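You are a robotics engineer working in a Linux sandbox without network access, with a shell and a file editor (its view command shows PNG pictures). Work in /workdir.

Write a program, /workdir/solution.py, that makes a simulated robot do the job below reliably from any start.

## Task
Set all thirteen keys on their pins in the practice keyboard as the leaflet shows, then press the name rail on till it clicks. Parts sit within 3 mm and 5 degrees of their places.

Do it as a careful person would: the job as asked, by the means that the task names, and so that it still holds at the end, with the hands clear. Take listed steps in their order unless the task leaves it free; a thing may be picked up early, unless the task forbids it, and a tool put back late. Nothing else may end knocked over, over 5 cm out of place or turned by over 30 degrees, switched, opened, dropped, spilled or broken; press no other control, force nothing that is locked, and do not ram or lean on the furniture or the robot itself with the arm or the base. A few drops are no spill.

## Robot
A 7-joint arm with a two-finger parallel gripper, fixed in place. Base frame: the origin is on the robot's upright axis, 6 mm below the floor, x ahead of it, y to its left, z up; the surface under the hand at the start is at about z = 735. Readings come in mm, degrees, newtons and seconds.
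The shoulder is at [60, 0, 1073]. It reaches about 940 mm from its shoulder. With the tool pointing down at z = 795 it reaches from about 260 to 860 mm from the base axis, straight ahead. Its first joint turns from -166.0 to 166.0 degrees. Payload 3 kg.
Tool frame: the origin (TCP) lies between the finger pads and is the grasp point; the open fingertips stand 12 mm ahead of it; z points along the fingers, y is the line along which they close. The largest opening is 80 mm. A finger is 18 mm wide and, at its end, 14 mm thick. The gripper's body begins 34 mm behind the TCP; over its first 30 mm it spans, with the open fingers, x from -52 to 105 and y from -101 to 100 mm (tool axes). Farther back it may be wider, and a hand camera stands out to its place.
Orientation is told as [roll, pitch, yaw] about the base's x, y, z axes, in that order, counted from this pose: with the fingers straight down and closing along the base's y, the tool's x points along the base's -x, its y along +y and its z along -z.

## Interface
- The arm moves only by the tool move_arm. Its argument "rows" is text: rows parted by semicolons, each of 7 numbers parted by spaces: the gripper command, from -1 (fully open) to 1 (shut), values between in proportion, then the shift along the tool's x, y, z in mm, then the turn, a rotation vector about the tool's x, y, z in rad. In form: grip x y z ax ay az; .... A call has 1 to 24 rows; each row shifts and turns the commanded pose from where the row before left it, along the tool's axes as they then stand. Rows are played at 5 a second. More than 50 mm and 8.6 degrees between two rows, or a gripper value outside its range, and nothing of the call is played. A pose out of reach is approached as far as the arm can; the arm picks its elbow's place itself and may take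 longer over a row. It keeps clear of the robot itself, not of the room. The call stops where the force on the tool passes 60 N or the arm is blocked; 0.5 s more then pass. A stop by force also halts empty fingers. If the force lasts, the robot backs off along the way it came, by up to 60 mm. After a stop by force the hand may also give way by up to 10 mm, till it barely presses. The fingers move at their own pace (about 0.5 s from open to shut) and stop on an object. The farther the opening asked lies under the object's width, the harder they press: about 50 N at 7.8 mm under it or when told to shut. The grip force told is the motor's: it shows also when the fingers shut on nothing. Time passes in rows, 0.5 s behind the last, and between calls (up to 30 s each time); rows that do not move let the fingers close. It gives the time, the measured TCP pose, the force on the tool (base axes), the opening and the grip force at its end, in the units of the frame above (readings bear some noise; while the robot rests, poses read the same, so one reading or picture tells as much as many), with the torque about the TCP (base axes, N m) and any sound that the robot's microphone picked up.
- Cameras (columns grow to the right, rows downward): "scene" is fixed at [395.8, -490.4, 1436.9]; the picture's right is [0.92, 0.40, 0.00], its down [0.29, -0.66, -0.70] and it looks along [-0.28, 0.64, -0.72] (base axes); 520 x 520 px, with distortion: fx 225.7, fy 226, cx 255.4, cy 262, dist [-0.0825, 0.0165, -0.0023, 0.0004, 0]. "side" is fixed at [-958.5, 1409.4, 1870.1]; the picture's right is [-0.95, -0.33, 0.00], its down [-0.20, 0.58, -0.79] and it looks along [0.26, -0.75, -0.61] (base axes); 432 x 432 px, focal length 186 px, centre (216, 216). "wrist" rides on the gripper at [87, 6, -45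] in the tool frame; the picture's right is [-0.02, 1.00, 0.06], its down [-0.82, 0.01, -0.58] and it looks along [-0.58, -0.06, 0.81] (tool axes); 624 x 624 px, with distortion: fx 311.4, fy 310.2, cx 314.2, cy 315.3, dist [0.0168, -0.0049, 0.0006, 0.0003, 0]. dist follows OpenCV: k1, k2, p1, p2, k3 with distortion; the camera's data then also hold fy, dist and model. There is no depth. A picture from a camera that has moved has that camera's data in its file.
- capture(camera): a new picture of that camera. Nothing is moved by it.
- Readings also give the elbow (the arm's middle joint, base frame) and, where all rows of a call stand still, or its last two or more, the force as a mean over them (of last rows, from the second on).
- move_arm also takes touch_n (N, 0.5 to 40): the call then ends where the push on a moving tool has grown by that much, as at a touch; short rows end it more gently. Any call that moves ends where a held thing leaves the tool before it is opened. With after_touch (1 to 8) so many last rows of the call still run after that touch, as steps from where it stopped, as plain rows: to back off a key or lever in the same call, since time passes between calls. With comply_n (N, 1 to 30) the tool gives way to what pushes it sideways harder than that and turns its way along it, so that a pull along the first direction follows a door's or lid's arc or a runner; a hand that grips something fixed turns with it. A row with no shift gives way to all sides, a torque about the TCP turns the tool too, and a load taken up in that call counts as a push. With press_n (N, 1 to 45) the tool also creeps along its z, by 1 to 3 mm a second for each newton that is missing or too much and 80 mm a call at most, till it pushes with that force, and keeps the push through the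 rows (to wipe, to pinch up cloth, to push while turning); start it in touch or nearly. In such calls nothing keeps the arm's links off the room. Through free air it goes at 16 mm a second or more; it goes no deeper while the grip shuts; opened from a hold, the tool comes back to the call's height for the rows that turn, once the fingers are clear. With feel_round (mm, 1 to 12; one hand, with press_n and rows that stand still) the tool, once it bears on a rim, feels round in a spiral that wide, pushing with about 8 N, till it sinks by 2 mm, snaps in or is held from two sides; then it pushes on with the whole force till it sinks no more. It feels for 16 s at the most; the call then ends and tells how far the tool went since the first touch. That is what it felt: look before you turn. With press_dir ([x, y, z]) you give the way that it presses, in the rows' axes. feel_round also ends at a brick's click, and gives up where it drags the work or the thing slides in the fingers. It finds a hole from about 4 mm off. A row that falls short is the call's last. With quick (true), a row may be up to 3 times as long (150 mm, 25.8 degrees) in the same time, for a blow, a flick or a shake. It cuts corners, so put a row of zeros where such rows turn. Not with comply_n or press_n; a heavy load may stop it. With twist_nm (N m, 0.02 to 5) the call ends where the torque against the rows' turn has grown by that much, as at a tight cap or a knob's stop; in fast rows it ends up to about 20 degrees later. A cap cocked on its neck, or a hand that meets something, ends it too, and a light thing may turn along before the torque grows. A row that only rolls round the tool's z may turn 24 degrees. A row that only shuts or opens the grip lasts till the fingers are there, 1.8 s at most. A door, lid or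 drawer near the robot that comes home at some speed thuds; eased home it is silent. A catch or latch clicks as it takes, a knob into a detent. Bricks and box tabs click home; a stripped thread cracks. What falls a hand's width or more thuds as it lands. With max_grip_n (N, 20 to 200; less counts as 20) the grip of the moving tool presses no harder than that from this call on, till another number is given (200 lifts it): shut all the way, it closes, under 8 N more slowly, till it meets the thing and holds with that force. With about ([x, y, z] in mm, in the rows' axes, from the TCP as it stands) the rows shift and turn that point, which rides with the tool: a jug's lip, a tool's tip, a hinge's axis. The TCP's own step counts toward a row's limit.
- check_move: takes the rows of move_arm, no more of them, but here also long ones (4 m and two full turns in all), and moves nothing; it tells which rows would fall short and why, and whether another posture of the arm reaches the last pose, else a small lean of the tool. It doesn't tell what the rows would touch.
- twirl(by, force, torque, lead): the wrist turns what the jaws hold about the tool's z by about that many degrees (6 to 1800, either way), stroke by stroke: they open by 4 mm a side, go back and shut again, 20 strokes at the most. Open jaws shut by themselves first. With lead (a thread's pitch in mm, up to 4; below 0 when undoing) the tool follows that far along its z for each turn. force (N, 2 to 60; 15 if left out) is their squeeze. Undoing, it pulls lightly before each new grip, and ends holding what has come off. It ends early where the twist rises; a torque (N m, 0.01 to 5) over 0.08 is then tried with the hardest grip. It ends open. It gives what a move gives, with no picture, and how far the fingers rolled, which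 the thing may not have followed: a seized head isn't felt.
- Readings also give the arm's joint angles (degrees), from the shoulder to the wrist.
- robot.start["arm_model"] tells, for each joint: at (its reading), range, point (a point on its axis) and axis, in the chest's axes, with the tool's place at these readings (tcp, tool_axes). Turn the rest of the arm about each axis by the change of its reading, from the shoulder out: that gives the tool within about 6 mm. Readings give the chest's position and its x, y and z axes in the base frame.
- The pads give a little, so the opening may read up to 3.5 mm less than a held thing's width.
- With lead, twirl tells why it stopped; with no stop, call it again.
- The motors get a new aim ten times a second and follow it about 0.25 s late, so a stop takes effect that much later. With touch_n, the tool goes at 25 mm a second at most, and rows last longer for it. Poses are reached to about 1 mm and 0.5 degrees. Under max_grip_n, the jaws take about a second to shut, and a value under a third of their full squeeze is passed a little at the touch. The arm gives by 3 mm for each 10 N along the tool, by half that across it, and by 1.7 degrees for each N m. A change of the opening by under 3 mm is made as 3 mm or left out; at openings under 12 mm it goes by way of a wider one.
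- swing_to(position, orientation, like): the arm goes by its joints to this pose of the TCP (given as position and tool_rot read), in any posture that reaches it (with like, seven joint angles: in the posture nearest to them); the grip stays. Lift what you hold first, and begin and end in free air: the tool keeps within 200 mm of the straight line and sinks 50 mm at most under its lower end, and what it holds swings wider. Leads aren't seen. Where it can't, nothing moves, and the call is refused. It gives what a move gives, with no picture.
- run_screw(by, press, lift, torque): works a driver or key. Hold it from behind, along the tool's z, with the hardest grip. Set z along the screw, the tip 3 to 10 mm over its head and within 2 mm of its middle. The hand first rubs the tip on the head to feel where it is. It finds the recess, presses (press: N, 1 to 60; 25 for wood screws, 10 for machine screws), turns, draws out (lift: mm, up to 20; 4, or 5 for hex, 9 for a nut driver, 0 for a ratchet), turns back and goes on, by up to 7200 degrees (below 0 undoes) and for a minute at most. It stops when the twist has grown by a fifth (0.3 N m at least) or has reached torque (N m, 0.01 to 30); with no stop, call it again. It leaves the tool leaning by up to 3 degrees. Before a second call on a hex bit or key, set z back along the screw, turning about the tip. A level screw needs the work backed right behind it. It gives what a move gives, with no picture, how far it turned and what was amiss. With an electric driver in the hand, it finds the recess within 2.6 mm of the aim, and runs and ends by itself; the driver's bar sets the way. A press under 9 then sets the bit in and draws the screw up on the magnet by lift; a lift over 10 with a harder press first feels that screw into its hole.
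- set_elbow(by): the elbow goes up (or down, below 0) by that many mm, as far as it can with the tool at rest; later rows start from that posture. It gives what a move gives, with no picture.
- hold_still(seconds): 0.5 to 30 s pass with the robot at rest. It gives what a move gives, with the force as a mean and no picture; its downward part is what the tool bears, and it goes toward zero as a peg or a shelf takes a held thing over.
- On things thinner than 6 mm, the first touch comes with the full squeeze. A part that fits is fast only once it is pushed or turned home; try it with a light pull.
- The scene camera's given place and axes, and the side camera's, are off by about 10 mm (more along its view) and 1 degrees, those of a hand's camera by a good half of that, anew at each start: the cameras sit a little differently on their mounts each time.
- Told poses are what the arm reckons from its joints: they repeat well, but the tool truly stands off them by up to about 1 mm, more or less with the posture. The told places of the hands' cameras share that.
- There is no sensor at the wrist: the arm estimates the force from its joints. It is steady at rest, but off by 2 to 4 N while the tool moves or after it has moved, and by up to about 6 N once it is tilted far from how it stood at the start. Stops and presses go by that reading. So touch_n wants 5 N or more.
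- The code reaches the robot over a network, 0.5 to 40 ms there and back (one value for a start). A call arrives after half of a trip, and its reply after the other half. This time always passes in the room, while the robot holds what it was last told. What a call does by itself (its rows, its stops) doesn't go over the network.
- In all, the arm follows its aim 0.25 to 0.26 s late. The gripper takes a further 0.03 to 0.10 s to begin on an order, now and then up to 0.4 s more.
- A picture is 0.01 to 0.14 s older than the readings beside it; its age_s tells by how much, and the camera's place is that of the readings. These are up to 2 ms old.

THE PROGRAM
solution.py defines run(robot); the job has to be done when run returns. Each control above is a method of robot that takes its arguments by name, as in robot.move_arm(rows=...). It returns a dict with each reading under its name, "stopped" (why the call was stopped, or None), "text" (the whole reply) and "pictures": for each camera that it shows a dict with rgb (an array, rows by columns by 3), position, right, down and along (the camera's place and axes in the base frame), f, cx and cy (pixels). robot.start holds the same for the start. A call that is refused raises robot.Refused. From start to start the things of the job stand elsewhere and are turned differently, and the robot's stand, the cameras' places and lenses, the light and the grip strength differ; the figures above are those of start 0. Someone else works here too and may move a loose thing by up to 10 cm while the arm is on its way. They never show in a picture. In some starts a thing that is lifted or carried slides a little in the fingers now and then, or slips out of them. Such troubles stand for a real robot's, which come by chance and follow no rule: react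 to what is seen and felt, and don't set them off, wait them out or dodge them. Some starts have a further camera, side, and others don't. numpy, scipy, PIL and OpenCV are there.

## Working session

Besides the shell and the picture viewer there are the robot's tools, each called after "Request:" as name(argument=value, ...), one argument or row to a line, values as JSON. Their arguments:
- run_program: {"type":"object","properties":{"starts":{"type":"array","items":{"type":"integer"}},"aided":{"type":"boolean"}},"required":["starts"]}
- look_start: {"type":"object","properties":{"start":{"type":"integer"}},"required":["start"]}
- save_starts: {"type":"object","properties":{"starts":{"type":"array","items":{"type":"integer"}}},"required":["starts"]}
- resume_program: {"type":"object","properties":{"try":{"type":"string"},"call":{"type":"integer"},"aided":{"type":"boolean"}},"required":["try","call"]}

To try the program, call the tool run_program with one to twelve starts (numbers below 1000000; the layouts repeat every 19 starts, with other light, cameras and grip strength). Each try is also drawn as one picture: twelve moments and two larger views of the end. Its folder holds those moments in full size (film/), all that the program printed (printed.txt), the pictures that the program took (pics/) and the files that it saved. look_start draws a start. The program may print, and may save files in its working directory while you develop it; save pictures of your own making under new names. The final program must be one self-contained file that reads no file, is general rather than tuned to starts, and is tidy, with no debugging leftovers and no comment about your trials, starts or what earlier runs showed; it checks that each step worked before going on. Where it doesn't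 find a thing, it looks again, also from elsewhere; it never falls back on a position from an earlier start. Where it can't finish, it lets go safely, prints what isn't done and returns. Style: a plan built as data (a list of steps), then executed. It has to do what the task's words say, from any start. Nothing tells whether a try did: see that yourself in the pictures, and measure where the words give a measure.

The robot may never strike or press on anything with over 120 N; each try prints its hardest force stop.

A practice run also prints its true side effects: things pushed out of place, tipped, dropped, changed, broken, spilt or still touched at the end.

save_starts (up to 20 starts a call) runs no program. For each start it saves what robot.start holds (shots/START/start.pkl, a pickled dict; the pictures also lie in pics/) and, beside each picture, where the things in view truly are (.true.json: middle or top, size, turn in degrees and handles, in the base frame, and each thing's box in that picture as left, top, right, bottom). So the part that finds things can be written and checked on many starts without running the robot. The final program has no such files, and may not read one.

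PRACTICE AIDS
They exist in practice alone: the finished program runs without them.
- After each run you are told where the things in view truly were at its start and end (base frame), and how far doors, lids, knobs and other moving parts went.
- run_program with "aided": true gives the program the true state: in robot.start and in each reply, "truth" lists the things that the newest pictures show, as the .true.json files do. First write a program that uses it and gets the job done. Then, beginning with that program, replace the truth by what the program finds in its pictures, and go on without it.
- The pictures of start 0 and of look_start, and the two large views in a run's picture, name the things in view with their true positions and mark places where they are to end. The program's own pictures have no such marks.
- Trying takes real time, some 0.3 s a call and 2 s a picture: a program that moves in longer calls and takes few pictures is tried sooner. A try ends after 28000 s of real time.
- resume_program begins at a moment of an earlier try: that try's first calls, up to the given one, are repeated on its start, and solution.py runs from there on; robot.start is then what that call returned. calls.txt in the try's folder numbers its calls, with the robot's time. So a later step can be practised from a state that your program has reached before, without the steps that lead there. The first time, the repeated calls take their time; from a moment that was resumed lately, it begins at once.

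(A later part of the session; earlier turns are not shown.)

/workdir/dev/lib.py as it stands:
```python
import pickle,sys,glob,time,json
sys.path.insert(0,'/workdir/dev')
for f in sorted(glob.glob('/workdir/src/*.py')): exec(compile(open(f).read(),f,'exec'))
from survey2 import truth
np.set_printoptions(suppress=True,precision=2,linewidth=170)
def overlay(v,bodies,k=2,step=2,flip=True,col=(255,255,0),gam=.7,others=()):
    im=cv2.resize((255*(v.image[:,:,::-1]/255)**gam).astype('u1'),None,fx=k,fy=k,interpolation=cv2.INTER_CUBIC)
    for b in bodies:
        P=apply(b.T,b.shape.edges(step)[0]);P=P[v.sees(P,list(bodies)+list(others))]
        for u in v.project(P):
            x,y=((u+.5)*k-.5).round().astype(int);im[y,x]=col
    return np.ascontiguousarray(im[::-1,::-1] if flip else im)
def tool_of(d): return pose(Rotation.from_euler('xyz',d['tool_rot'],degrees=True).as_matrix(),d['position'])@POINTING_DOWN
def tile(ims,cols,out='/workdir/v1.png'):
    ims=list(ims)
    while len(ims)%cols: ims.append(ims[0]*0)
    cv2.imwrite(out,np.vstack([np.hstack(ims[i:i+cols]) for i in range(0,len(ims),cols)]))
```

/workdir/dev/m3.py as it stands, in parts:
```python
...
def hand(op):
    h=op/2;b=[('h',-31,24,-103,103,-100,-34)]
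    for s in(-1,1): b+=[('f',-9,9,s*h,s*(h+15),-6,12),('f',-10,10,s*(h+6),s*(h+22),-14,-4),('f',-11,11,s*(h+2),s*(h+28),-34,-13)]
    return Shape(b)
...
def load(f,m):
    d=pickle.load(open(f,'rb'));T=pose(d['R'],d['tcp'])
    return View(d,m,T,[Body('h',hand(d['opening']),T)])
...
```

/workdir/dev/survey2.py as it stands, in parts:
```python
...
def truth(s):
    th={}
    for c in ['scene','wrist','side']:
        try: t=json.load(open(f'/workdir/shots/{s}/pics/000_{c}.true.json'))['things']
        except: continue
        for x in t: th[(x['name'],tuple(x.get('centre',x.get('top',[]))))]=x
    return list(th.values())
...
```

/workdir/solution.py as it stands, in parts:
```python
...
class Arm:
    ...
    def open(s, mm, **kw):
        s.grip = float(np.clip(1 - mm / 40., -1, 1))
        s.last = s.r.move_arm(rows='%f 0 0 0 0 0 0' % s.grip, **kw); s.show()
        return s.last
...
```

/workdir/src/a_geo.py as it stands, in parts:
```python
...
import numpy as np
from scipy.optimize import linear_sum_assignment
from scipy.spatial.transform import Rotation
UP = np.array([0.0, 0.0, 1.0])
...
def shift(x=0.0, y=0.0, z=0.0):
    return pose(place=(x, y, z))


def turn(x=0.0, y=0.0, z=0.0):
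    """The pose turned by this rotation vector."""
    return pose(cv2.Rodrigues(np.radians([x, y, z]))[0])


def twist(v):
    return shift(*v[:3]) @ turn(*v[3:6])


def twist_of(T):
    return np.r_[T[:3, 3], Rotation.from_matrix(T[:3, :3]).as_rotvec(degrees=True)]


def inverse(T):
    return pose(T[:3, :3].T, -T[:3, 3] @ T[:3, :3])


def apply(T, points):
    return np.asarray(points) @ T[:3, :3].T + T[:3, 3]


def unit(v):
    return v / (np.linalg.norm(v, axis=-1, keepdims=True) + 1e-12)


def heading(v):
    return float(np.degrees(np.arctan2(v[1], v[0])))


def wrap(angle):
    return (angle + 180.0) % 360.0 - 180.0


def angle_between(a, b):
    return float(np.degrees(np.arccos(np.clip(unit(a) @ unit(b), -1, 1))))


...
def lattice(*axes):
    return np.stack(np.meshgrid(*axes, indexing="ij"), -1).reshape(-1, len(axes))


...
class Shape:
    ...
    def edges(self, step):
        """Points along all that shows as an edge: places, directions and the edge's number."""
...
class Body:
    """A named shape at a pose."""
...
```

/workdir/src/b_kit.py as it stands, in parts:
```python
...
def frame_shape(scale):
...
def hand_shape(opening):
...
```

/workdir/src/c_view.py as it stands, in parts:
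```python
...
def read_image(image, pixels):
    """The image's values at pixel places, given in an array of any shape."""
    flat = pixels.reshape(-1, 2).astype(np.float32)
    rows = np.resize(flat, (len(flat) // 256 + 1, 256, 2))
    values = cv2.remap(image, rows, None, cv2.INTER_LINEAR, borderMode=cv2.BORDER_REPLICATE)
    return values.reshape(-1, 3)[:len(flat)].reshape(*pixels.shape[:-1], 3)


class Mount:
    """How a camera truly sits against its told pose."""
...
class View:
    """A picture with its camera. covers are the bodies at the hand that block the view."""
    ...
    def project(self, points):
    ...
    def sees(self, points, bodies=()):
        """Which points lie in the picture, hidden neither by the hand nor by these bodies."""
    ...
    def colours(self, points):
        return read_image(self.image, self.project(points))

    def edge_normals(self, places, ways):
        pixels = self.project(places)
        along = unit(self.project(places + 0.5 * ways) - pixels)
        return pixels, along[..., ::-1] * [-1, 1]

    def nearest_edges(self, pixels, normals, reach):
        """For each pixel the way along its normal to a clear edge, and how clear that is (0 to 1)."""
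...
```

View /workdir/v1.png

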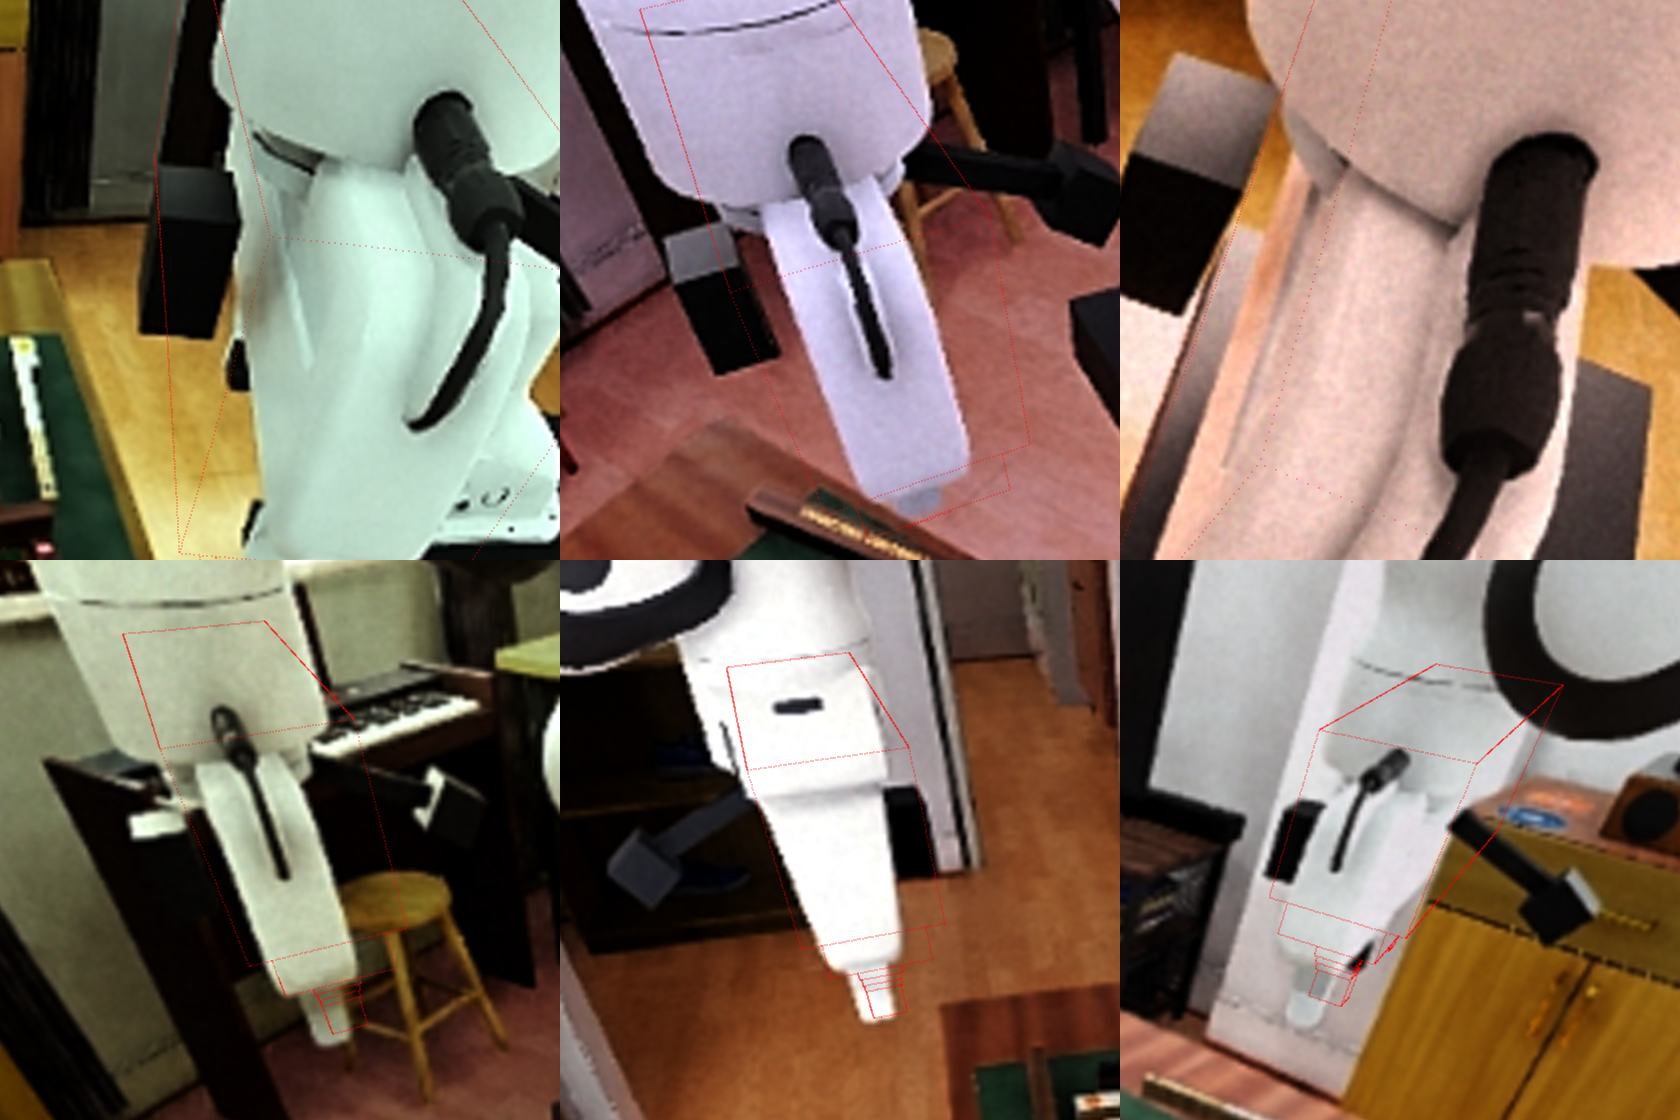

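```bash
cd /workdir; cat > src/d_fit.py <<'E'


# ---------------------------------------------------------------- fitting bodies to pictures

FREE = (10, 10, 10, 10, 10, 10)


def edge_matches(body, views, others, reach, step):
    """For the body's visible edge points: pixels per unit of its twist, pixels to go, clearness."""
    places, ways, _ = body.shape.edges(step)
    places, ways = apply(body.T, places), ways @ body.T[:3, :3].T
    found = [(np.zeros((0, 6)), np.zeros(0), np.zeros(0))]
    for view in views:
        seen = view.sees(places, [body, *others])
        if seen.any():
            points = places[seen]
            pixels, normals = view.edge_normals(points, ways[seen])
            nudged = view.project(points + 0.1 * body.T[:3, :3].T[:, None])
            gain = 10 * ((nudged - pixels) * normals).sum(2).T
            lever = np.radians(np.cross(apply(inverse(body.T), points), gain))
            span = np.clip(reach * np.linalg.norm(gain, axis=1), 1.5, 30)
            found.append((np.c_[gain, lever], *view.nearest_edges(pixels, normals, span)))
    return [np.concatenate(column) for column in zip(*found)]


def fit(body, views, others=(), reaches=(4, 3, 2, 1.5, 1), doubt=FREE, step=5):
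    """Moves the body onto the pictures' edges; doubt is how unsure its pose is, as a twist.

    Gives the moved body and the share of its visible edges that the pictures confirm.
    """
    first, firmness, share = body.T, 1 / np.square(doubt, dtype=float), 0.0
    for reach in reaches:
        rates, gaps, clear = edge_matches(body, views, others, reach, step)
        if len(gaps) < 12:
            return body, 0.0
        slack = np.maximum(0.4 * reach * np.linalg.norm(rates[:, :3], axis=1), 0.5)
        pull, change = firmness * twist_of(inverse(body.T) @ first), np.zeros(6)
        for _ in range(4):
            weights = 0.3 * clear / (1 + ((gaps - rates @ change) / slack) ** 2) / slack ** 2
            change = np.linalg.solve(rates.T @ (weights[:, None] * rates) + np.diag(firmness),
                                     rates.T @ (weights * gaps) + pull)
        body = body.at(body.T @ twist(change))
        share = float(np.mean(clear * (np.abs(gaps - rates @ change) < 2 * slack)))
    return body, share


def hues(colours):
    """Colours as two numbers that do not depend on the brightness."""
    logs = np.log(np.asarray(colours, float) + 25)
    return logs @ np.array([[0.707, 0.408], [-0.707, 0.408], [0.0, -0.816]])


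def find_frame(view, shape, level, fitted=()):
    """Finds the frame by its row of coloured dots, which lies at about this level.

    fitted are the parts in it, with poses in the frame. Gives the frame, or None.
    """
    dots = np.array([middle for _, middle, _ in shape.discs])
    pitch, grid = dots[1, 0] - dots[0, 0], np.arange(-640, 640, 2.0)
    plane = np.c_[lattice(grid, grid) + view.eye[:2], np.full(len(grid) ** 2, level)]
    pixels = view.project(plane)
    flat = (read_image(view.image, pixels) * view.frames(pixels)[:, None]).reshape(len(grid), -1, 3)
    tint = flat - 0.7 * flat.mean(2, keepdims=True)
    blob = np.linalg.norm(cv2.GaussianBlur(tint, None, 2) - cv2.GaussianBlur(tint, None, 4), axis=2)
    peaks = np.flatnonzero((blob == cv2.dilate(blob, np.ones((7, 7)))) & (blob > 3))
    spots = plane[peaks[np.argsort(-blob.flat[peaks])[:400]]]
    apart = np.linalg.norm(spots[:, None] - spots, axis=2) / (4 * pitch)
    i, j = np.nonzero((apart > 0.82) & (apart < 1.2))
    if len(i) == 0:
        return None
    strides = np.tile((spots[j] - spots[i]) / 4, (4, 1))
    middles = np.tile(spots[i], (4, 1)) + strides * np.repeat([0.5, 1.5, 2.5, 3.5], len(i))[:, None]
    ring = np.array([[4.5, 0, 0], [-4.5, 0, 0], [0, 4.5, 0], [0, -4.5, 0]])
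    rows = middles[:, None] + strides[:, None] * (np.arange(8) - 3.5)[:, None]
    seen, wanted = hues(view.colours(rows[:, :, None] + ring).mean(2)), hues(DOT_COLOURS)
    seen, wanted = (seen - seen.mean(1, keepdims=True)).reshape(-1, 16), (wanted - wanted.mean(0)).ravel()
    likeness = seen @ unit(wanted) / np.hypot(np.linalg.norm(seen, axis=1), 0.3)
    best, best_share = None, 0.3
    for k in np.argsort(-likeness)[:8]:
        if likeness[k] > 0.6 and best_share < 0.55:
            middle = view.eye + (middles[k] - view.eye) * pitch / np.linalg.norm(strides[k])
            T = pose(place=middle) @ turn(z=heading(strides[k])) @ shift(*-dots.mean(0))
            frame, share = fit(Body("frame", shape, T), [view], [part.at(T @ part.T) for part in fitted],
                               (6, 5, 4, 3, 2, 1.5, 1, 1), (10, 10, 10, 1, 1, 5))
            if share > best_share:
                best, best_share = frame, share
    return best


def solve_mount(views, frames):
    """From the unscaled frame as found in each view: the mount's error, the frame's pose, its
    scale, and by how much each view disagrees."""
    marks = lattice([-80, 80], [-120, 40], [30])
    seen = [apply(inverse(view.T) @ frame.T, marks) for view, frame in zip(views, frames)]

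    def misses(x):
        wanted = apply(frames[0].T @ twist(x[6:12]), x[12] * marks)
        return np.array([apply(view.told @ twist(x[:6]), x[12] * points) - wanted
                         for view, points in zip(views, seen)])

    x = least_squares(lambda x: np.r_[misses(x).ravel(), 0.05 * x[:3], 0.5 * x[3:6]],
                      np.r_[np.zeros(12), 1.0], loss="soft_l1", f_scale=0.5).x
    return twist(x[:6]), frames[0].T @ twist(x[6:12]), x[12], np.linalg.norm(misses(x), axis=2).mean(1)
E
sed -i 's/from scipy.optimize import linear_sum_assignment/from scipy.optimize import least_squares, linear_sum_assignment/' src/a_geo.py
cat > src/g_arm.py <<'E'


# ---------------------------------------------------------------- the arm

class Setback(Exception):
    """A step did not go as planned."""


class Arm:
    """Moves the tool by poses in the base frame."""

    def __init__(self, robot):
        self.robot, self.state, self.model = robot, robot.start, robot.start["arm_model"]
        self.chest = np.array(self.state["chest position"], float)
        self.shoulder = self.chest + self.model["point"][0]
        self.aim, self.asked = self.pose, 80.0

    @property
    def pose(self):
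        axes = Rotation.from_euler("xyz", self.state["tool_rot"], degrees=True).as_matrix()
        return pose(axes, self.state["position"]) @ POINTING_DOWN

    @property
    def opening(self):
        return float(self.state["opening"])

    @property
    def force(self):
        return np.array(self.state.get("mean force", self.state["force"]), float)

    def to_polar(self, T):
        """A pose as bearing, radius and height round the first joint, spin, and two of lean."""
        out = T[:3, 3] - self.shoulder
        axes = (turn(z=-heading(out)) @ T)[:3, :3]
        lean = unit(np.cross(-UP, axes[:, 2])) * angle_between(-UP, axes[:, 2])
        spin = wrap(heading(-turn(*-lean)[:3, :3] @ axes[:, 0]) - 45) + 45
        return np.array([heading(out), np.hypot(*out[:2]), T[2, 3], spin, *lean[:2]])

    def from_polar(self, polar):
        bearing, radius, height, spin, *lean = polar
        return (shift(*self.shoulder[:2], height) @ turn(z=bearing) @ shift(radius)
                @ turn(*lean) @ turn(z=spin) @ POINTING_DOWN)

    def stretch(self, T):
        """About how far the wrist is from the shoulder at this pose."""
        flange = apply(T, [0, 0, -207]) - self.shoulder
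        side = unit(np.cross(UP, flange))
        return float(np.linalg.norm(flange + 88 * unit(np.cross(side, T[:3, 2]))))

    def within_reach(self, T):
        """This pose, moved towards or away from the robot till the arm is at ease."""
        out = unit((T[:3, 3] - self.shoulder) * [1, 1, 0])
        for _ in range(80):
            stretch = self.stretch(T)
            if 225 < stretch < 700:
                break
            T = pose(place=out * (5 if stretch < 400 else -5)) @ T
        return T

    def _forward(self, joints):
        T, points, axes = pose(place=self.chest), [], []
        for angle, at, point, axis in zip(joints, *(self.model[key] for key in ("at", "point", "axis"))):
            points.append(apply(T, point))
            axes.append(T[:3, :3] @ axis)
            R = turn(*(angle - at) * np.array(axis))[:3, :3]
            T = T @ pose(R, point - R @ point)
        T = T @ pose(np.transpose(self.model["tool_axes"]), self.model["tcp"])
        return T, np.r_[np.radians(np.cross(axes, T[:3, 3] - points)).T, 4 * np.transpose(axes)]

    def posture(self, T):
        """Joint angles, elbow up and clear of the joints' ends, that reach this pose, or None."""
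        bearing, _, _, spin, _, _ = self.to_polar(T)
        if not (195 < self.stretch(T) < 714 and -112 < spin < 203):
            return None
        low, high = np.transpose(self.model["range"]) + np.outer([1, -1], [5, 5, 120, 2, 50, 6, 5])
        joints = np.array([bearing, 20, 0, 120, 0, 40, -spin])
        for count in range(40):
            now, rates = self._forward(joints)
            miss = np.r_[T[:3, 3] - now[:3, 3], 4 * twist_of(T @ inverse(now))[3:]]
            if np.linalg.norm(miss) < 1:
                return joints
            ease = np.array([1, 1, 0.05 if count < 12 else 1, 1, 1, 1, 1])[:, None] * rates.T
            change = ease @ np.linalg.solve(rates @ ease + 0.05 * np.eye(6), miss)
            joints = np.clip(joints + change * min(1, 25 / np.abs(change).max()), low, high)
        return None

    def reaches(self, *poses):
        return all(self.posture(T) is not None for T in poses)

    def play(self, poses, rest=0, **options):
        """Goes through the poses, one a row. Gives False where the arm stopped before the last."""
        poses = list(poses)
        poses += [poses[-1] if poses else self.aim] * rest
        for first in range(0, len(poses), 24):
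            rows = []
            for T in poses[first:first + 24]:
                change = twist_of(inverse(self.aim) @ T)
                row = [1 - self.asked / 40, *change[:3], *np.radians(change[3:])]
                rows.append(" ".join(f"{value:.5f}" for value in row))
                self.aim = T
            self.state = self.robot.move_arm(rows="; ".join(rows), **options)
            if self.state["stopped"] or "out of reach" in self.state["text"]:
                self.aim = self.pose
                return False
        return True

    @staticmethod
    def steps(path, pace):
        """Cuts a path, a pose for each number from 0 to 1, into rows of at most this length."""
        count = 1
        while True:
            poses = [path(k / count) for k in range(count + 1)]
            changes = np.array([twist_of(inverse(a) @ b) for a, b in zip(poses, poses[1:])])
            excess = max(np.linalg.norm(changes[:, :3], axis=1).max() / pace,
                         np.linalg.norm(changes[:, 3:], axis=1).max() / 8)
            if excess <= 1:
                return poses[1:]
            count = max(count + 1, int(count * excess))

    def straight(self, start, goal, pace=40):
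        change = twist_of(inverse(start) @ goal)
        return self.steps(lambda share: start @ twist(share * change), pace)

    def arc(self, start, goal, pace=45):
        """Rows round the robot, which turn the tool the way that its last joint allows."""
        a, b = self.to_polar(start), self.to_polar(goal)
        rows = self.steps(lambda share: self.within_reach(self.from_polar(a + share * (b - a))), pace)
        return (self.straight(start, self.within_reach(start), pace) + rows
                + self.straight(rows[-1], goal, pace))

    def route(self, goal, height, pace=45):
        """Rows that rise to this height, go over to above the goal and sink onto it."""
        start, end = (shift(z=max(height - T[2, 3], 0)) @ T for T in (self.aim, goal))
        start, end = self.eased(start), self.eased(end)
        rows = (self.straight(self.aim, start, pace) + self.arc(start, end, pace)
                + self.straight(end, goal, pace))
        return rows

    def eased(self, T):
        return T if 205 < self.stretch(T) < 714 else self.within_reach(T)

    def go(self, rows, rest=1, **options):
        if not self.play(rows, rest, **options):
            raise Setback(f"the arm stopped: {self.state['stopped'] or 'out of reach'}")

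    def slide(self, goal, pace=40, rest=1, **options):
        self.go(self.straight(self.aim, goal, pace), rest, **options)

    def set_opening(self, opening, **options):
        self.asked = float(np.clip(opening, 0, 80))
        self.play([], rest=1, **options)

    def straighten_elbow(self):
        """Brings the elbow back up where it has wandered sideways. Wants free air round the hand."""
        joints, T = self.posture(self.aim), self.aim
        if joints is not None and abs(self.state["joint angles"][2] - joints[2]) > 35:
            angles = Rotation.from_matrix((T @ POINTING_DOWN)[:3, :3]).as_euler("xyz", degrees=True)
            try:
                self.state = self.robot.swing_to(position=T[:3, 3].tolist(), orientation=angles.tolist(),
                                                 like=joints.tolist())
            except self.robot.Refused:
                return
            if self.state["stopped"]:
                self.aim = self.pose
E
cat > src/h_eye.py <<'E'


# ---------------------------------------------------------------- the wrist camera

TABLE_GUESS = 735.0
CALIBRATION_VIEWS = [  # the camera's place in the frame, the way it faces, the tool's pitch and roll
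    ((0, -175, 230), 90, 0, 0), ((130, -130, 220), 140, 0, 0), ((160, -20, 230), 185, 0, 0),
    ((70, 60, 260), 240, 10, 0), ((0, -50, 260), 90, 30, 0), ((-130, -130, 220), 40, 0, 0),
    ((-130, -30, 250), 0, 10, 0), ((-70, -150, 250), 90, 5, 20), ((70, -150, 250), 90, 5, -20),
    ((0, -250, 190), 90, -18, 0)]


class Eye:
    """Takes pictures with the wrist camera, from where they are wanted."""

    def __init__(self, arm):
        self.arm, self.mount = arm, Mount()
        picture = arm.robot.start["pictures"]["wrist"]
        self.told = inverse(arm.pose) @ View(picture, self.mount).told

    @property
    def on_tool(self):
        return self.told @ self.mount.error

    def shoot(self):
        view = View(self.arm.robot.capture(camera="wrist")["pictures"]["wrist"], self.mount)
        view.tool = view.told @ inverse(self.told)
        view.covers = [Body("hand", hand_shape(self.arm.opening), view.tool)]
        return view

    def tool_pose(self, place, facing, pitch, roll=0.0):
        """The tool's pose that has the camera at this place, or as near to it as is in easy reach."""
        T = turn(z=facing) @ turn(x=roll) @ turn(y=pitch) @ POINTING_DOWN
        return self.arm.within_reach(pose(place=place - apply(T, self.on_tool[:3, 3])) @ T)

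    def shoot_from(self, T, height):
        self.arm.go(self.arm.route(T, height), rest=2)
        return self.shoot()

    def look(self, place, target, height):
        """A picture of the target from about this place, with little turning of the hand."""
        spin, options = self.arm.to_polar(self.arm.aim)[3], []
        for facing, pitch in itertools.product(range(0, 360, 15), (0, 12, 24)):
            T = self.tool_pose(place, facing, pitch)
            camera = T @ self.on_tool
            aside = angle_between(camera[:3, :3] @ [0, -0.15, 1], target - camera[:3, 3])
            cost = (max(aside, 10) + 0.3 * pitch + 0.3 * np.linalg.norm(camera[:3, 3] - place)
                    + 0.1 * abs(self.arm.to_polar(T)[3] - spin))
            options.append((cost, T))
        for _, T in sorted(options, key=lambda option: option[0]):
            if self.arm.reaches(T):
                return self.shoot_from(T, height)
        raise Setback("no pose to look from")

    def search_frame(self, shape, level, fitted=()):
        """Looks down from high up, farther and farther round the robot, till the frame shows."""
        bearing = self.arm.to_polar(self.arm.aim)[0]
        for radius, aside in itertools.product((450, 600), (0, 35, -35, 70, -70, 110, -110)):
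            polar = [np.clip(bearing + aside, -130, 130), radius, level + 330, 0, 0, 15]
            view = self.shoot_from(self.arm.from_polar(polar), level + 250)
            frame = find_frame(view, shape, level + DOT_ROW_Z, fitted)
            if frame:
                shrink = (level - view.eye[2]) / (frame.place[2] - view.eye[2])
                place = view.eye + shrink * (frame.place - view.eye)
                return pose(place=place) @ turn(z=heading(frame.T[:, 0]))
        raise Setback("the key frame is not to be seen")

    def calibrate(self):
        """Finds how the camera truly sits from views all round the frame.

        Gives the frame's pose, the kit's scale and the views.
        """
        shape, level = frame_shape(1.0), TABLE_GUESS + BOARD_THICKNESS
        for _ in range(3):
            about, views, frames = self.search_frame(shape, level), [], []
            for place, facing, pitch, roll in CALIBRATION_VIEWS:
                T = self.tool_pose(apply(about, place), heading(about[:, 0]) + facing, pitch, roll)
                if self.arm.reaches(T):
                    view = self.shoot_from(T, level + 140)
                    frame = find_frame(view, shape, level + DOT_ROW_Z)
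                    if frame:
                        views.append(view)
                        frames.append(frame)
            if len(views) >= 6:
                error, T, scale, misses = solve_mount(views, frames)
                if (misses < 1.5).sum() >= max(6, len(views) - 1) and misses[-1] < 3:
                    self.mount.error = error
                    return T, scale, views
        raise Setback("the views of the key frame do not agree")
E
cat > dev/build.sh <<'E'
#!/bin/bash
# build.sh [extra files]: concatenates the sources into solution.py
cd /workdir; cat src/*.py "$@" > solution.py; python3 -c "import ast;ast.parse(open('solution.py').read())"
E
chmod +x dev/build.sh
cat > dev/dbg.py <<'E'


import pickle, time
_n = [0]
_shoot = Eye.shoot
def shoot(self):
    v = _shoot(self)
    pickle.dump(dict(told=v.told, focal=v.focal, centre=v.centre, lens=v.lens, png=cv2.imencode('.png', v.image.astype('u1'))[1], tool=v.tool, opening=self.arm.opening, error=self.mount.error, time=self.arm.state['time']), open('v%03d.pkl' % _n[0], 'wb'))
    v.number = _n[0]; print('   [view %d]' % _n[0]); _n[0] += 1
    return v
Eye.shoot = shoot
_play = Arm.play
_known = {'stopped', 'text', 'time', 'position', 'tool_rot', 'force', 'torque', 'opening', 'gripper_force', 'joint angles', 'elbow', "joints allow a turn about the tool's z of", 'chest position', 'chest axes', 'truth', 'pictures', 'mean force'}
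def play(self, poses, rest=0, **o):
    poses = list(poses); goal = poses[-1] if poses else self.aim
    r = _play(self, poses, rest, **o); l = self.state
    print('      . t%.1f n%d' % (l['time'], len(poses)), o or '', l['position'], 'err', twist_of(inverse(goal) @ self.pose).round(1).tolist(), 'F', l['force'], 'op', l['opening'], l['gripper_force'], 'J', [int(j) for j in l['joint angles']], l['stopped'] or '', {k: v for k, v in l.items() if k not in _known} or '')
    return r
Arm.play = play
np.set_printoptions(suppress=True, precision=2, linewidth=170)
E
cat > dev/e3.py <<'E'

_sm = solve_mount
def solve_mount(v, f):
    o = _sm(v, f); print('mount', twist_of(o[0]), 'frame', twist_of(o[1]), o[2], o[3], [x.number for x in v]); return o
def run(robot):
    arm = Arm(robot); eye = Eye(arm)
    F, s, views = eye.calibrate()
    for x, y in [(-130, -230), (-330, -200), (-480, -60), (-340, 20), (-200, -20), (200, -20), (340, 20), (480, -60), (330, -200), (130, -230)]:
        eye.look(apply(F, [x, y, 300]), apply(F, [x * .92, y * .4, 0]), F[2, 3] + 200)
    pickle.dump((F, s, eye.mount.error, eye.told), open('cal.pkl', 'wb'))
    print('\n' * 3000)
E
dev/build.sh dev/dbg.py dev/e3.py
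cat > dev/t2.py <<'E'
exec(open('/workdir/dev/lib.py').read())
sh=frame_shape(1.);out=[]
t0=time.time()
for s in range(40):
    d=pickle.load(open(f'shots/{s}/start.pkl','rb'));v=View(d['pictures']['wrist'],Mount(),None,[Body('h',hand_shape(80),tool_of(d))])
    f=find_frame(v,sh,776);t=[t for t in truth(s) if 'frame' in t['name']][0]
    out.append((s,None if f is None else (round(wrap(heading(f.T[:,0])-t['yaw']),1),round(fit(f,[v],reaches=(1,))[1],2))))
print(out,time.time()-t0)
class R: start=d
a=Arm(R);print(twist_of(inverse(a.pose)@a._forward(d['joint angles'])[0]),a.posture(a.pose),d['joint angles'],a.stretch(a.pose))
print(a._forward([68.8, 62.2, 5.4, 39.3, 14.7, 101.4, 41.2])[0], a.stretch(a._forward([68.8, 62.2, 5.4, 39.3, 14.7, 101.4, 41.2])[0]))
for r in (270,290,500,780,795):
  for lean in((0,0),(0,45),(0,-45),(45,0)):
    t0=time.time();T=a.from_polar([30,r,770,-20,*lean]);print(r,lean,a.posture(T),round(a.stretch(T)),round(time.time()-t0,3),abs(a.to_polar(T)-[30,r,770,-20,*lean]).max()<1e-6)
E
python3 dev/t2.py
```

```text
[(0, (0.0, 0.71)), (1, None), (2, (0.9, 0.73)), (3, (-0.4, 0.71)), (4, (-0.2, 0.7)), (5, (0.5, 0.75)), (6, None), (7, (14.8, 0.34)), (8, (0.3, 0.7)), (9, (0.3, 0.63)), (10, None), (11, (-0.3, 0.76)), (12, (-0.2, 0.81)), (13, (0.7, 0.77)), (14, (0.1, 0.7)), (15, (-0.1, 0.69)), (16, (-0.1, 0.77)), (17, None), (18, (-0.1, 0.71)), (19, (0.7, 0.74)), (20, (-0.0, 0.8)), (21, (0.5, 0.64)), (22, (-0.1, 0.68)), (23, (-0.2, 0.64)), (24, (0.3, 0.71)), (25, None), (26, (0.2, 0.79)), (27, (-0.2, 0.71)), (28, (-0.5, 0.64)), (29, (0.0, 0.46)), (30, (-0.4, 0.8)), (31, None), (32, (0.2, 0.77)), (33, (-0.8, 0.74)), (34, (0.3, 0.68)), (35, None), (36, None), (37, (0.5, 0.74)), (38, None), (39, None)] 18.867059469223022
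[ 0.09  0.68 -0.08 -0.04 -0.05  0.  ] [ 50.44  -8.55  -0.   129.55  -0.01  58.85  50.45] [50.3, -8.5, 0.2, 129.5, 0.0, 58.8, 50.5] 451.7648942764794
[[ -0.74  -0.52  -0.43 224.58]
 [ -0.45   0.86  -0.26 697.09]
 [  0.5   -0.    -0.87 940.34]
 [  0.     0.     0.     1.  ]] 715.9457805119719
270 (0, 0) None 206 0.012 True
270 (0, 45) [ 30.01  21.56   0.   146.35   0.01  57.09  20.  ] 367 0.002 True
270 (0, -45) None 227 0.012 True
270 (45, 0) [ 10.76  15.57   1.23 160.27  68.11  46.14 -64.53] 257 0.002 True
290 (0, 0) [ 30.    11.73   0.01 172.     0.01  -3.77  20.01] 224 0.003 True
290 (0, 45) [ 30.01  23.23   0.   142.66   0.01  59.11  20.  ] 386 0.002 True
290 (0, -45) None 234 0.015 True
290 (45, 0) [ 11.59  16.76   1.4  157.5   67.58  46.58 -62.36] 273 0.002 True
500 (0, 0) [ 30.01  26.88   0.   135.38   0.01  17.74  20.  ] 423 0.002 True
500 (0, 45) [30.   46.04  0.   96.46  0.   82.48 20.  ] 592 0.002 True
500 (0, -45) None 364 0.013 True
500 (45, 0) [ 16.35  33.1    2.39 124.11  58.66  52.36 -40.98] 456 0.002 True
780 (0, 0) [30.   68.    0.   54.69  0.   57.28 20.  ] 699 0.002 True
780 (0, 45) None 869 0.0 True
780 (0, -45) [ 30.    61.14   0.01  90.56   0.   -16.71  20.  ] 612 0.002 True
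780 (45, 0) None 721 0.0 True
795 (0, 0) [30.   74.86  0.   41.87  0.   63.24 20.  ] 713 0.002 True
795 (0, 45) None 884 0.0 True
795 (0, -45) [ 30.    63.13   0.01  86.16   0.   -14.29  20.  ] 626 0.002 True
795 (45, 0) None 735 0.0 True
```

```bash
cd /workdir; sed -i 's/best, best_share = None, 0.3/best, best_share = None, 0.42/' src/d_fit.py; dev/build.sh dev/dbg.py dev/e3.py
```

```text
(no output)
```

Request:
run_program(
  starts=[4,9,10,14,8,12],
)

```text
start 4: the program ran to its end; ended at 68 s after 41 calls; force stops 0; side effects: none; picture: runs/009_start4/film.png
truly, at the start (base frame, mm): key frame middle [515.0, 127.0, 768.0], turned -92.0 degrees; red dot key middle [504.0, -128.0, 745.0], turned -92.0 degrees; orange dot key middle [524.0, 429.0, 745.0], turned -92.0 degrees; yellow dot key middle [486.0, -34.0, 745.0], turned 88.0 degrees; green dot key middle [524.0, 284.0, 745.0], turned -84.0 degrees; teal dot key middle [528.0, -346.0, 734.0], turned -172.0 degrees; blue dot key middle [503.0, -177.0, 745.0], turned -92.0 degrees; purple dot key middle [527.0, 519.0, 745.0], turned -92.0 degrees; wide red dot key middle [522.0, 382.0, 745.0], turned -92.0 degrees; sharp key middle [516.0, 337.0, 751.0], turned 81.0 degrees; sharp key middle [516.0, -70.0, 751.0], turned 82.0 degrees; sharp key middle [526.0, 474.0, 751.0], turned -92.0 degrees; sharp key middle [502.0, -220.0, 751.0], turned -92.0 degrees; sharp key middle [360.0, 304.0, 751.0], turned -175.0 degrees; name rail middle [314.0, -120.0, 745.0], turned 84.0 degrees; keyboard project board middle [479.0, 128.0, 730.0], turned -92.0 degrees
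truly, at the end (base frame, mm): key frame middle [515.0, 127.0, 768.0], turned -92.0 degrees; red dot key middle [504.0, -128.0, 745.0], turned -92.0 degrees; orange dot key middle [524.0, 429.0, 745.0], turned -92.0 degrees; yellow dot key middle [486.0, -34.0, 745.0], turned 88.0 degrees; green dot key middle [524.0, 284.0, 745.0], turned -84.0 degrees; teal dot key middle [528.0, -346.0, 734.0], turned -172.0 degrees; blue dot key middle [503.0, -177.0, 745.0], turned -92.0 degrees; purple dot key middle [527.0, 519.0, 745.0], turned -92.0 degrees; wide red dot key middle [522.0, 382.0, 745.0], turned -92.0 degrees; sharp key middle [516.0, 337.0, 751.0], turned 81.0 degrees; sharp key middle [516.0, -70.0, 751.0], turned 82.0 degrees; sharp key middle [526.0, 474.0, 751.0], turned -92.0 degrees; sharp key middle [502.0, -220.0, 751.0], turned -92.0 degrees; sharp key middle [360.0, 304.0, 751.0], turned -175.0 degrees; name rail middle [314.0, -120.0, 745.0], turned 84.0 degrees; keyboard project board middle [479.0, 128.0, 730.0], turned -92.0 degrees

start 9: the program ran to its end; ended at 68 s after 41 calls; force stops 0; side effects: none; picture: runs/009_start9/film.png
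truly, at the start (base frame, mm): key frame middle [541.0, 66.0, 771.0], turned -103.0 degrees; red dot key middle [500.0, -180.0, 748.0], turned -98.0 degrees; orange dot key middle [576.0, 373.0, 748.0], turned -98.0 degrees; yellow dot key middle [515.0, -99.0, 748.0], turned 77.0 degrees; green dot key middle [564.0, 221.0, 748.0], turned 81.0 degrees; teal dot key middle [486.0, -382.0, 745.0], turned -112.0 degrees; blue dot key middle [493.0, -229.0, 748.0], turned -98.0 degrees; purple dot key middle [542.0, 546.0, 740.0], turned -93.0 degrees; wide red dot key middle [569.0, 326.0, 748.0], turned -98.0 degrees; sharp key middle [552.0, 267.0, 754.0], turned 81.0 degrees; sharp key middle [493.0, -133.0, 754.0], turned 82.0 degrees; sharp key middle [583.0, 418.0, 754.0], turned -98.0 degrees; sharp key middle [488.0, -272.0, 754.0], turned -98.0 degrees; sharp key middle [403.0, 221.0, 754.0], turned -9.0 degrees; name rail middle [349.0, -149.0, 751.0], turned 90.0 degrees; keyboard project board middle [500.0, 78.0, 734.0], turned -98.0 degrees
truly, at the end (base frame, mm): key frame middle [541.0, 66.0, 771.0], turned -103.0 degrees; red dot key middle [500.0, -180.0, 748.0], turned -98.0 degrees; orange dot key middle [576.0, 373.0, 748.0], turned -98.0 degrees; yellow dot key middle [515.0, -99.0, 748.0], turned 77.0 degrees; green dot key middle [564.0, 221.0, 748.0], turned 81.0 degrees; teal dot key middle [486.0, -382.0, 745.0], turned -112.0 degrees; blue dot key middle [493.0, -229.0, 748.0], turned -98.0 degrees; purple dot key middle [542.0, 546.0, 740.0], turned -93.0 degrees; wide red dot key middle [569.0, 326.0, 748.0], turned -98.0 degrees; sharp key middle [552.0, 267.0, 754.0], turned 81.0 degrees; sharp key middle [493.0, -133.0, 754.0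], turned 82.0 degrees; sharp key middle [583.0, 418.0, 754.0], turned -98.0 degrees; sharp key middle [488.0, -272.0, 754.0], turned -98.0 degrees; sharp key middle [403.0, 221.0, 754.0], turned -9.0 degrees; name rail middle [349.0, -149.0, 751.0], turned 90.0 degrees; keyboard project board middle [500.0, 78.0, 734.0], turned -98.0 degrees

start 10: the program ran to its end; ended at 76 s after 46 calls; force stops 0; side effects: none; picture: runs/009_start10/film.png
truly, at the start (base frame, mm): key frame middle [517.0, 322.0, 776.0], turned -70.0 degrees; red dot key middle [587.0, 60.0, 752.0], turned -77.0 degrees; orange dot key middle [460.0, 615.0, 752.0], turned -77.0 degrees; yellow dot key middle [550.0, 145.0, 752.0], turned 96.0 degrees; green dot key middle [494.0, 490.0, 752.0], turned 98.0 degrees; teal dot key middle [618.0, -77.0, 752.0], turned -77.0 degrees; blue dot key middle [598.0, 11.0, 752.0], turned -77.0 degrees; purple dot key middle [440.0, 705.0, 752.0], turned -77.0 degrees; wide red dot key middle [471.0, 568.0, 752.0], turned -77.0 degrees; sharp key middle [482.0, 523.0, 758.0], turned 103.0 degrees; sharp key middle [569.0, 116.0, 758.0], turned 95.0 degrees; sharp key middle [451.0, 661.0, 758.0], turned -77.0 degrees; sharp key middle [609.0, -32.0, 758.0], turned -77.0 degrees; sharp key middle [345.0, 289.0, 758.0], turned 18.0 degrees; name rail middle [443.0, -47.0, 752.0], turned 88.0 degrees; keyboard project board middle [496.0, 307.0, 737.0], turned -77.0 degrees
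truly, at the end (base frame, mm): key frame middle [517.0, 322.0, 776.0], turned -70.0 degrees; red dot key middle [587.0, 60.0, 752.0], turned -77.0 degrees; orange dot key middle [460.0, 615.0, 752.0], turned -77.0 degrees; yellow dot key middle [550.0, 145.0, 752.0], turned 96.0 degrees; green dot key middle [494.0, 490.0, 752.0], turned 98.0 degrees; teal dot key middle [618.0, -77.0, 752.0], turned -77.0 degrees; blue dot key middle [598.0, 11.0, 752.0], turned -77.0 degrees; purple dot key middle [440.0, 705.0, 752.0], turned -77.0 degrees; wide red dot key middle [471.0, 568.0, 752.0], turned -77.0 degrees; sharp key middle [482.0, 523.0, 758.0], turned 103.0 degrees; sharp key middle [569.0, 116.0, 758.0], turned 95.0 degrees; sharp key middle [451.0, 661.0, 758.0], turned -77.0 degrees; sharp key middle [609.0, -32.0, 758.0], turned -77.0 degrees; sharp key middle [345.0, 289.0, 758.0], turned 18.0 degrees; name rail middle [443.0, -47.0, 752.0], turned 88.0 degrees; keyboard project board middle [496.0, 307.0, 737.0], turned -77.0 degrees

start 14: the program ran to its end; ended at 72 s after 43 calls; force stops 0; side effects: none; picture: runs/009_start14/film.png
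truly, at the start (base frame, mm): key frame middle [669.0, 22.0, 776.0], turned -98.0 degrees; red dot key middle [625.0, -221.0, 753.0], turned -98.0 degrees; orange dot key middle [703.0, 324.0, 753.0], turned -98.0 degrees; yellow dot key middle [671.0, 191.0, 753.0], turned 77.0 degrees; green dot key middle [636.0, -123.0, 753.0], turned -97.0 degrees; teal dot key middle [579.0, -436.0, 745.0], turned -90.0 degrees; blue dot key middle [618.0, -269.0, 753.0], turned -98.0 degrees; purple dot key middle [471.0, -206.0, 753.0], turned 8.0 degrees; wide red dot key middle [697.0, 278.0, 753.0], turned -98.0 degrees; sharp key middle [695.0, 222.0, 759.0], turned 80.0 degrees; sharp key middle [648.0, -173.0, 759.0], turned -93.0 degrees; sharp key middle [710.0, 368.0, 759.0], turned -98.0 degrees; sharp key middle [613.0, -311.0, 759.0], turned -98.0 degrees; sharp key middle [493.0, 68.0, 759.0], turned -11.0 degrees; name rail middle [557.0, 340.0, 756.0], turned 80.0 degrees
truly, at the end (base frame, mm): key frame middle [669.0, 22.0, 776.0], turned -98.0 degrees; red dot key middle [625.0, -221.0, 753.0], turned -98.0 degrees; orange dot key middle [703.0, 324.0, 753.0], turned -98.0 degrees; yellow dot key middle [671.0, 191.0, 753.0], turned 77.0 degrees; green dot key middle [636.0, -123.0, 753.0], turned -97.0 degrees; teal dot key middle [579.0, -436.0, 745.0], turned -90.0 degrees; blue dot key middle [618.0, -269.0, 753.0], turned -98.0 degrees; purple dot key middle [471.0, -206.0, 753.0], turned 8.0 degrees; wide red dot key middle [697.0, 278.0, 753.0], turned -98.0 degrees; sharp key middle [695.0, 222.0, 759.0], turned 80.0 degrees; sharp key middle [648.0, -173.0, 759.0], turned -93.0 degrees; sharp key middle [710.0, 368.0, 759.0], turned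 -98.0 degrees; sharp key middle [613.0, -311.0, 759.0], turned -98.0 degrees; sharp key middle [493.0, 68.0, 759.0], turned -11.0 degrees; name rail middle [557.0, 340.0, 756.0], turned 80.0 degrees; keyboard project board middle [628.0, 33.0, 738.0], turned -98.0 degrees

start 8: the program ran to its end; ended at 74 s after 43 calls; force stops 0; side effects: none; picture: runs/009_start8/film.png
truly, at the start (base frame, mm): key frame middle [397.0, 537.0, 761.0], turned -42.0 degrees; red dot key middle [573.0, 336.0, 739.0], turned -48.0 degrees; orange dot key middle [204.0, 743.0, 739.0], turned -48.0 degrees; yellow dot key middle [503.0, 393.0, 739.0], turned 131.0 degrees; green dot key middle [302.0, 634.0, 739.0], turned -46.0 degrees; teal dot key middle [664.0, 236.0, 739.0], turned -48.0 degrees; blue dot key middle [606.0, 300.0, 739.0], turned -48.0 degrees; purple dot key middle [145.0, 809.0, 739.0], turned -48.0 degrees; wide red dot key middle [235.0, 709.0, 739.0], turned -48.0 degrees; sharp key middle [267.0, 657.0, 745.0], turned 128.0 degrees; sharp key middle [532.0, 361.0, 745.0], turned 129.0 degrees; sharp key middle [175.0, 777.0, 745.0], turned -48.0 degrees; sharp key middle [635.0, 269.0, 745.0], turned -48.0 degrees; sharp key middle [177.0, 491.0, 745.0], turned -153.0 degrees; name rail middle [537.0, 147.0, 739.0], turned -38.0 degrees
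truly, at the end (base frame, mm): key frame middle [397.0, 537.0, 761.0], turned -42.0 degrees; red dot key middle [573.0, 336.0, 739.0], turned -48.0 degrees; orange dot key middle [204.0, 743.0, 739.0], turned -48.0 degrees; yellow dot key middle [503.0, 393.0, 739.0], turned 131.0 degrees; green dot key middle [302.0, 634.0, 739.0], turned -46.0 degrees; teal dot key middle [664.0, 236.0, 739.0], turned -48.0 degrees; blue dot key middle [606.0, 300.0, 739.0], turned -48.0 degrees; purple dot key middle [145.0, 809.0, 739.0], turned -48.0 degrees; wide red dot key middle [235.0, 709.0, 739.0], turned -48.0 degrees; sharp key middle [267.0, 657.0, 745.0], turned 128.0 degrees; sharp key middle [532.0, 361.0, 745.0], turned 129.0 degrees; sharp key middle [175.0, 777.0, 745.0], turned -48.0 degrees; sharp key middle [635.0, 269.0, 745.0], turned -48.0 degrees; sharp key middle [177.0, 491.0, 745.0], turned -153.0 degrees; name rail middle [537.0, 147.0, 739.0], turned -38.0 degrees; keyboard project board middle [380.0, 500.0, 724.0], turned -48.0 degrees

start 12: the program ran to its end; ended at 68 s after 41 calls; force stops 0; side effects: none; picture: runs/009_start12/film.png
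truly, at the start (base frame, mm): key frame middle [302.0, 413.0, 779.0], turned -56.0 degrees; red dot key middle [480.0, 219.0, 755.0], turned -52.0 degrees; orange dot key middle [143.0, 651.0, 755.0], turned -52.0 degrees; yellow dot key middle [425.0, 288.0, 755.0], turned 128.0 degrees; green dot key middle [245.0, 550.0, 755.0], turned 120.0 degrees; teal dot key middle [623.0, 2.0, 747.0], turned -28.0 degrees; blue dot key middle [509.0, 181.0, 755.0], turned -52.0 degrees; purple dot key middle [88.0, 720.0, 755.0], turned -52.0 degrees; wide red dot key middle [171.0, 614.0, 755.0], turned -52.0 degrees; sharp key middle [197.0, 564.0, 761.0], turned 119.0 degrees; sharp key middle [462.0, 262.0, 761.0], turned 133.0 degrees; sharp key middle [116.0, 686.0, 761.0], turned -52.0 degrees; sharp key middle [536.0, 148.0, 761.0], turned -52.0 degrees; sharp key middle [188.0, 280.0, 761.0], turned 26.0 degrees; name rail middle [357.0, 112.0, 758.0], turned 125.0 degrees; keyboard project board middle [298.0, 395.0, 740.0], turned -52.0 degrees
truly, at the end (base frame, mm): key frame middle [302.0, 413.0, 779.0], turned -56.0 degrees; red dot key middle [480.0, 219.0, 755.0], turned -52.0 degrees; orange dot key middle [143.0, 651.0, 755.0], turned -52.0 degrees; yellow dot key middle [425.0, 288.0, 755.0], turned 128.0 degrees; green dot key middle [245.0, 550.0, 755.0], turned 120.0 degrees; teal dot key middle [623.0, 2.0, 747.0], turned -28.0 degrees; blue dot key middle [509.0, 181.0, 755.0], turned -52.0 degrees; purple dot key middle [88.0, 720.0, 755.0], turned -52.0 degrees; wide red dot key middle [171.0, 614.0, 755.0], turned -52.0 degrees; sharp key middle [197.0, 564.0, 761.0], turned 119.0 degrees; sharp key middle [462.0, 262.0, 761.0], turned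 133.0 degrees; sharp key middle [116.0, 686.0, 761.0], turned -52.0 degrees; sharp key middle [536.0, 148.0, 761.0], turned -52.0 degrees; sharp key middle [188.0, 280.0, 761.0], turned 26.0 degrees; name rail middle [357.0, 112.0, 758.0], turned 125.0 degrees; keyboard project board middle [298.0, 395.0, 740.0], turned -52.0 degrees
```

```bash
cd /workdir; grep -H mount runs/*/printed.txt | cut -c1-260; grep -v '^$' runs/005*/printed.txt | grep -v view | cut -c1-200 | head -14
```

```text
runs/009_start10/printed.txt:mount [-0.39  3.55 -4.95 -0.13  0.03 -0.02] frame [516.54 320.85 741.59  -0.21   0.15 -70.54] 0.9908395191682919 [0.23 0.47 0.51 0.35 0.4  0.18 0.21 0.13 0.7 ] [2, 3, 4, 5, 6, 7, 8, 9, 11]
runs/009_start12/printed.txt:mount [ 4.02 -2.15  5.41  0.36 -0.35 -0.37] frame [302.33 413.6  744.47  -0.06   0.04 -56.09] 0.9702052913065013 [0.12 0.43 0.42 0.23 0.19 0.13 0.13 0.17 0.18] [1, 2, 3, 4, 5, 6, 7, 8, 9]
runs/009_start14/printed.txt:mount [ 1.72 -1.77 -4.81 -0.41 -0.19 -0.  ] frame [668.64  21.93 742.08  -0.14   0.18 -98.01] 0.9590246508559126 [0.15 0.97 0.29 0.23 0.4  0.55 0.31 0.29 0.27 0.83] [1, 2, 3, 4, 5, 6, 7, 8, 9, 10]
runs/009_start4/printed.txt:mount [-3.91  1.19 -2.28 -0.01  0.38  0.04] frame [515.53 127.21 734.02   0.02  -0.05 -91.97] 0.9813721323915583 [0.24 0.57 0.67 0.19 0.23 0.47 3.39 0.15 0.4 ] [1, 2, 3, 4, 5, 6, 7, 8, 9]
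runs/009_start8/printed.txt:mount [ 1.54  3.1   0.08  0.85 -0.36  0.17] frame [397.22 536.9  728.56  -0.12   0.05 -41.99] 0.9329254289085618 [0.14 0.71 0.4  0.19 0.17 0.54 0.28 0.08 0.26] [1, 2, 3, 4, 5, 6, 7, 9, 10]
runs/009_start9/printed.txt:mount [ 1.68  2.24 -3.   -0.23  0.12  0.13] frame [ 540.21   65.71  737.62   -0.06    0.26 -102.88] 0.958354434079424 [0.21 1.2  0.48 0.23 0.25 0.63 0.25 0.28 0.4 ] [1, 2, 3, 4, 5, 6, 7, 8, 9]grep: runs/005*/printed.txt: No such file or directory
```

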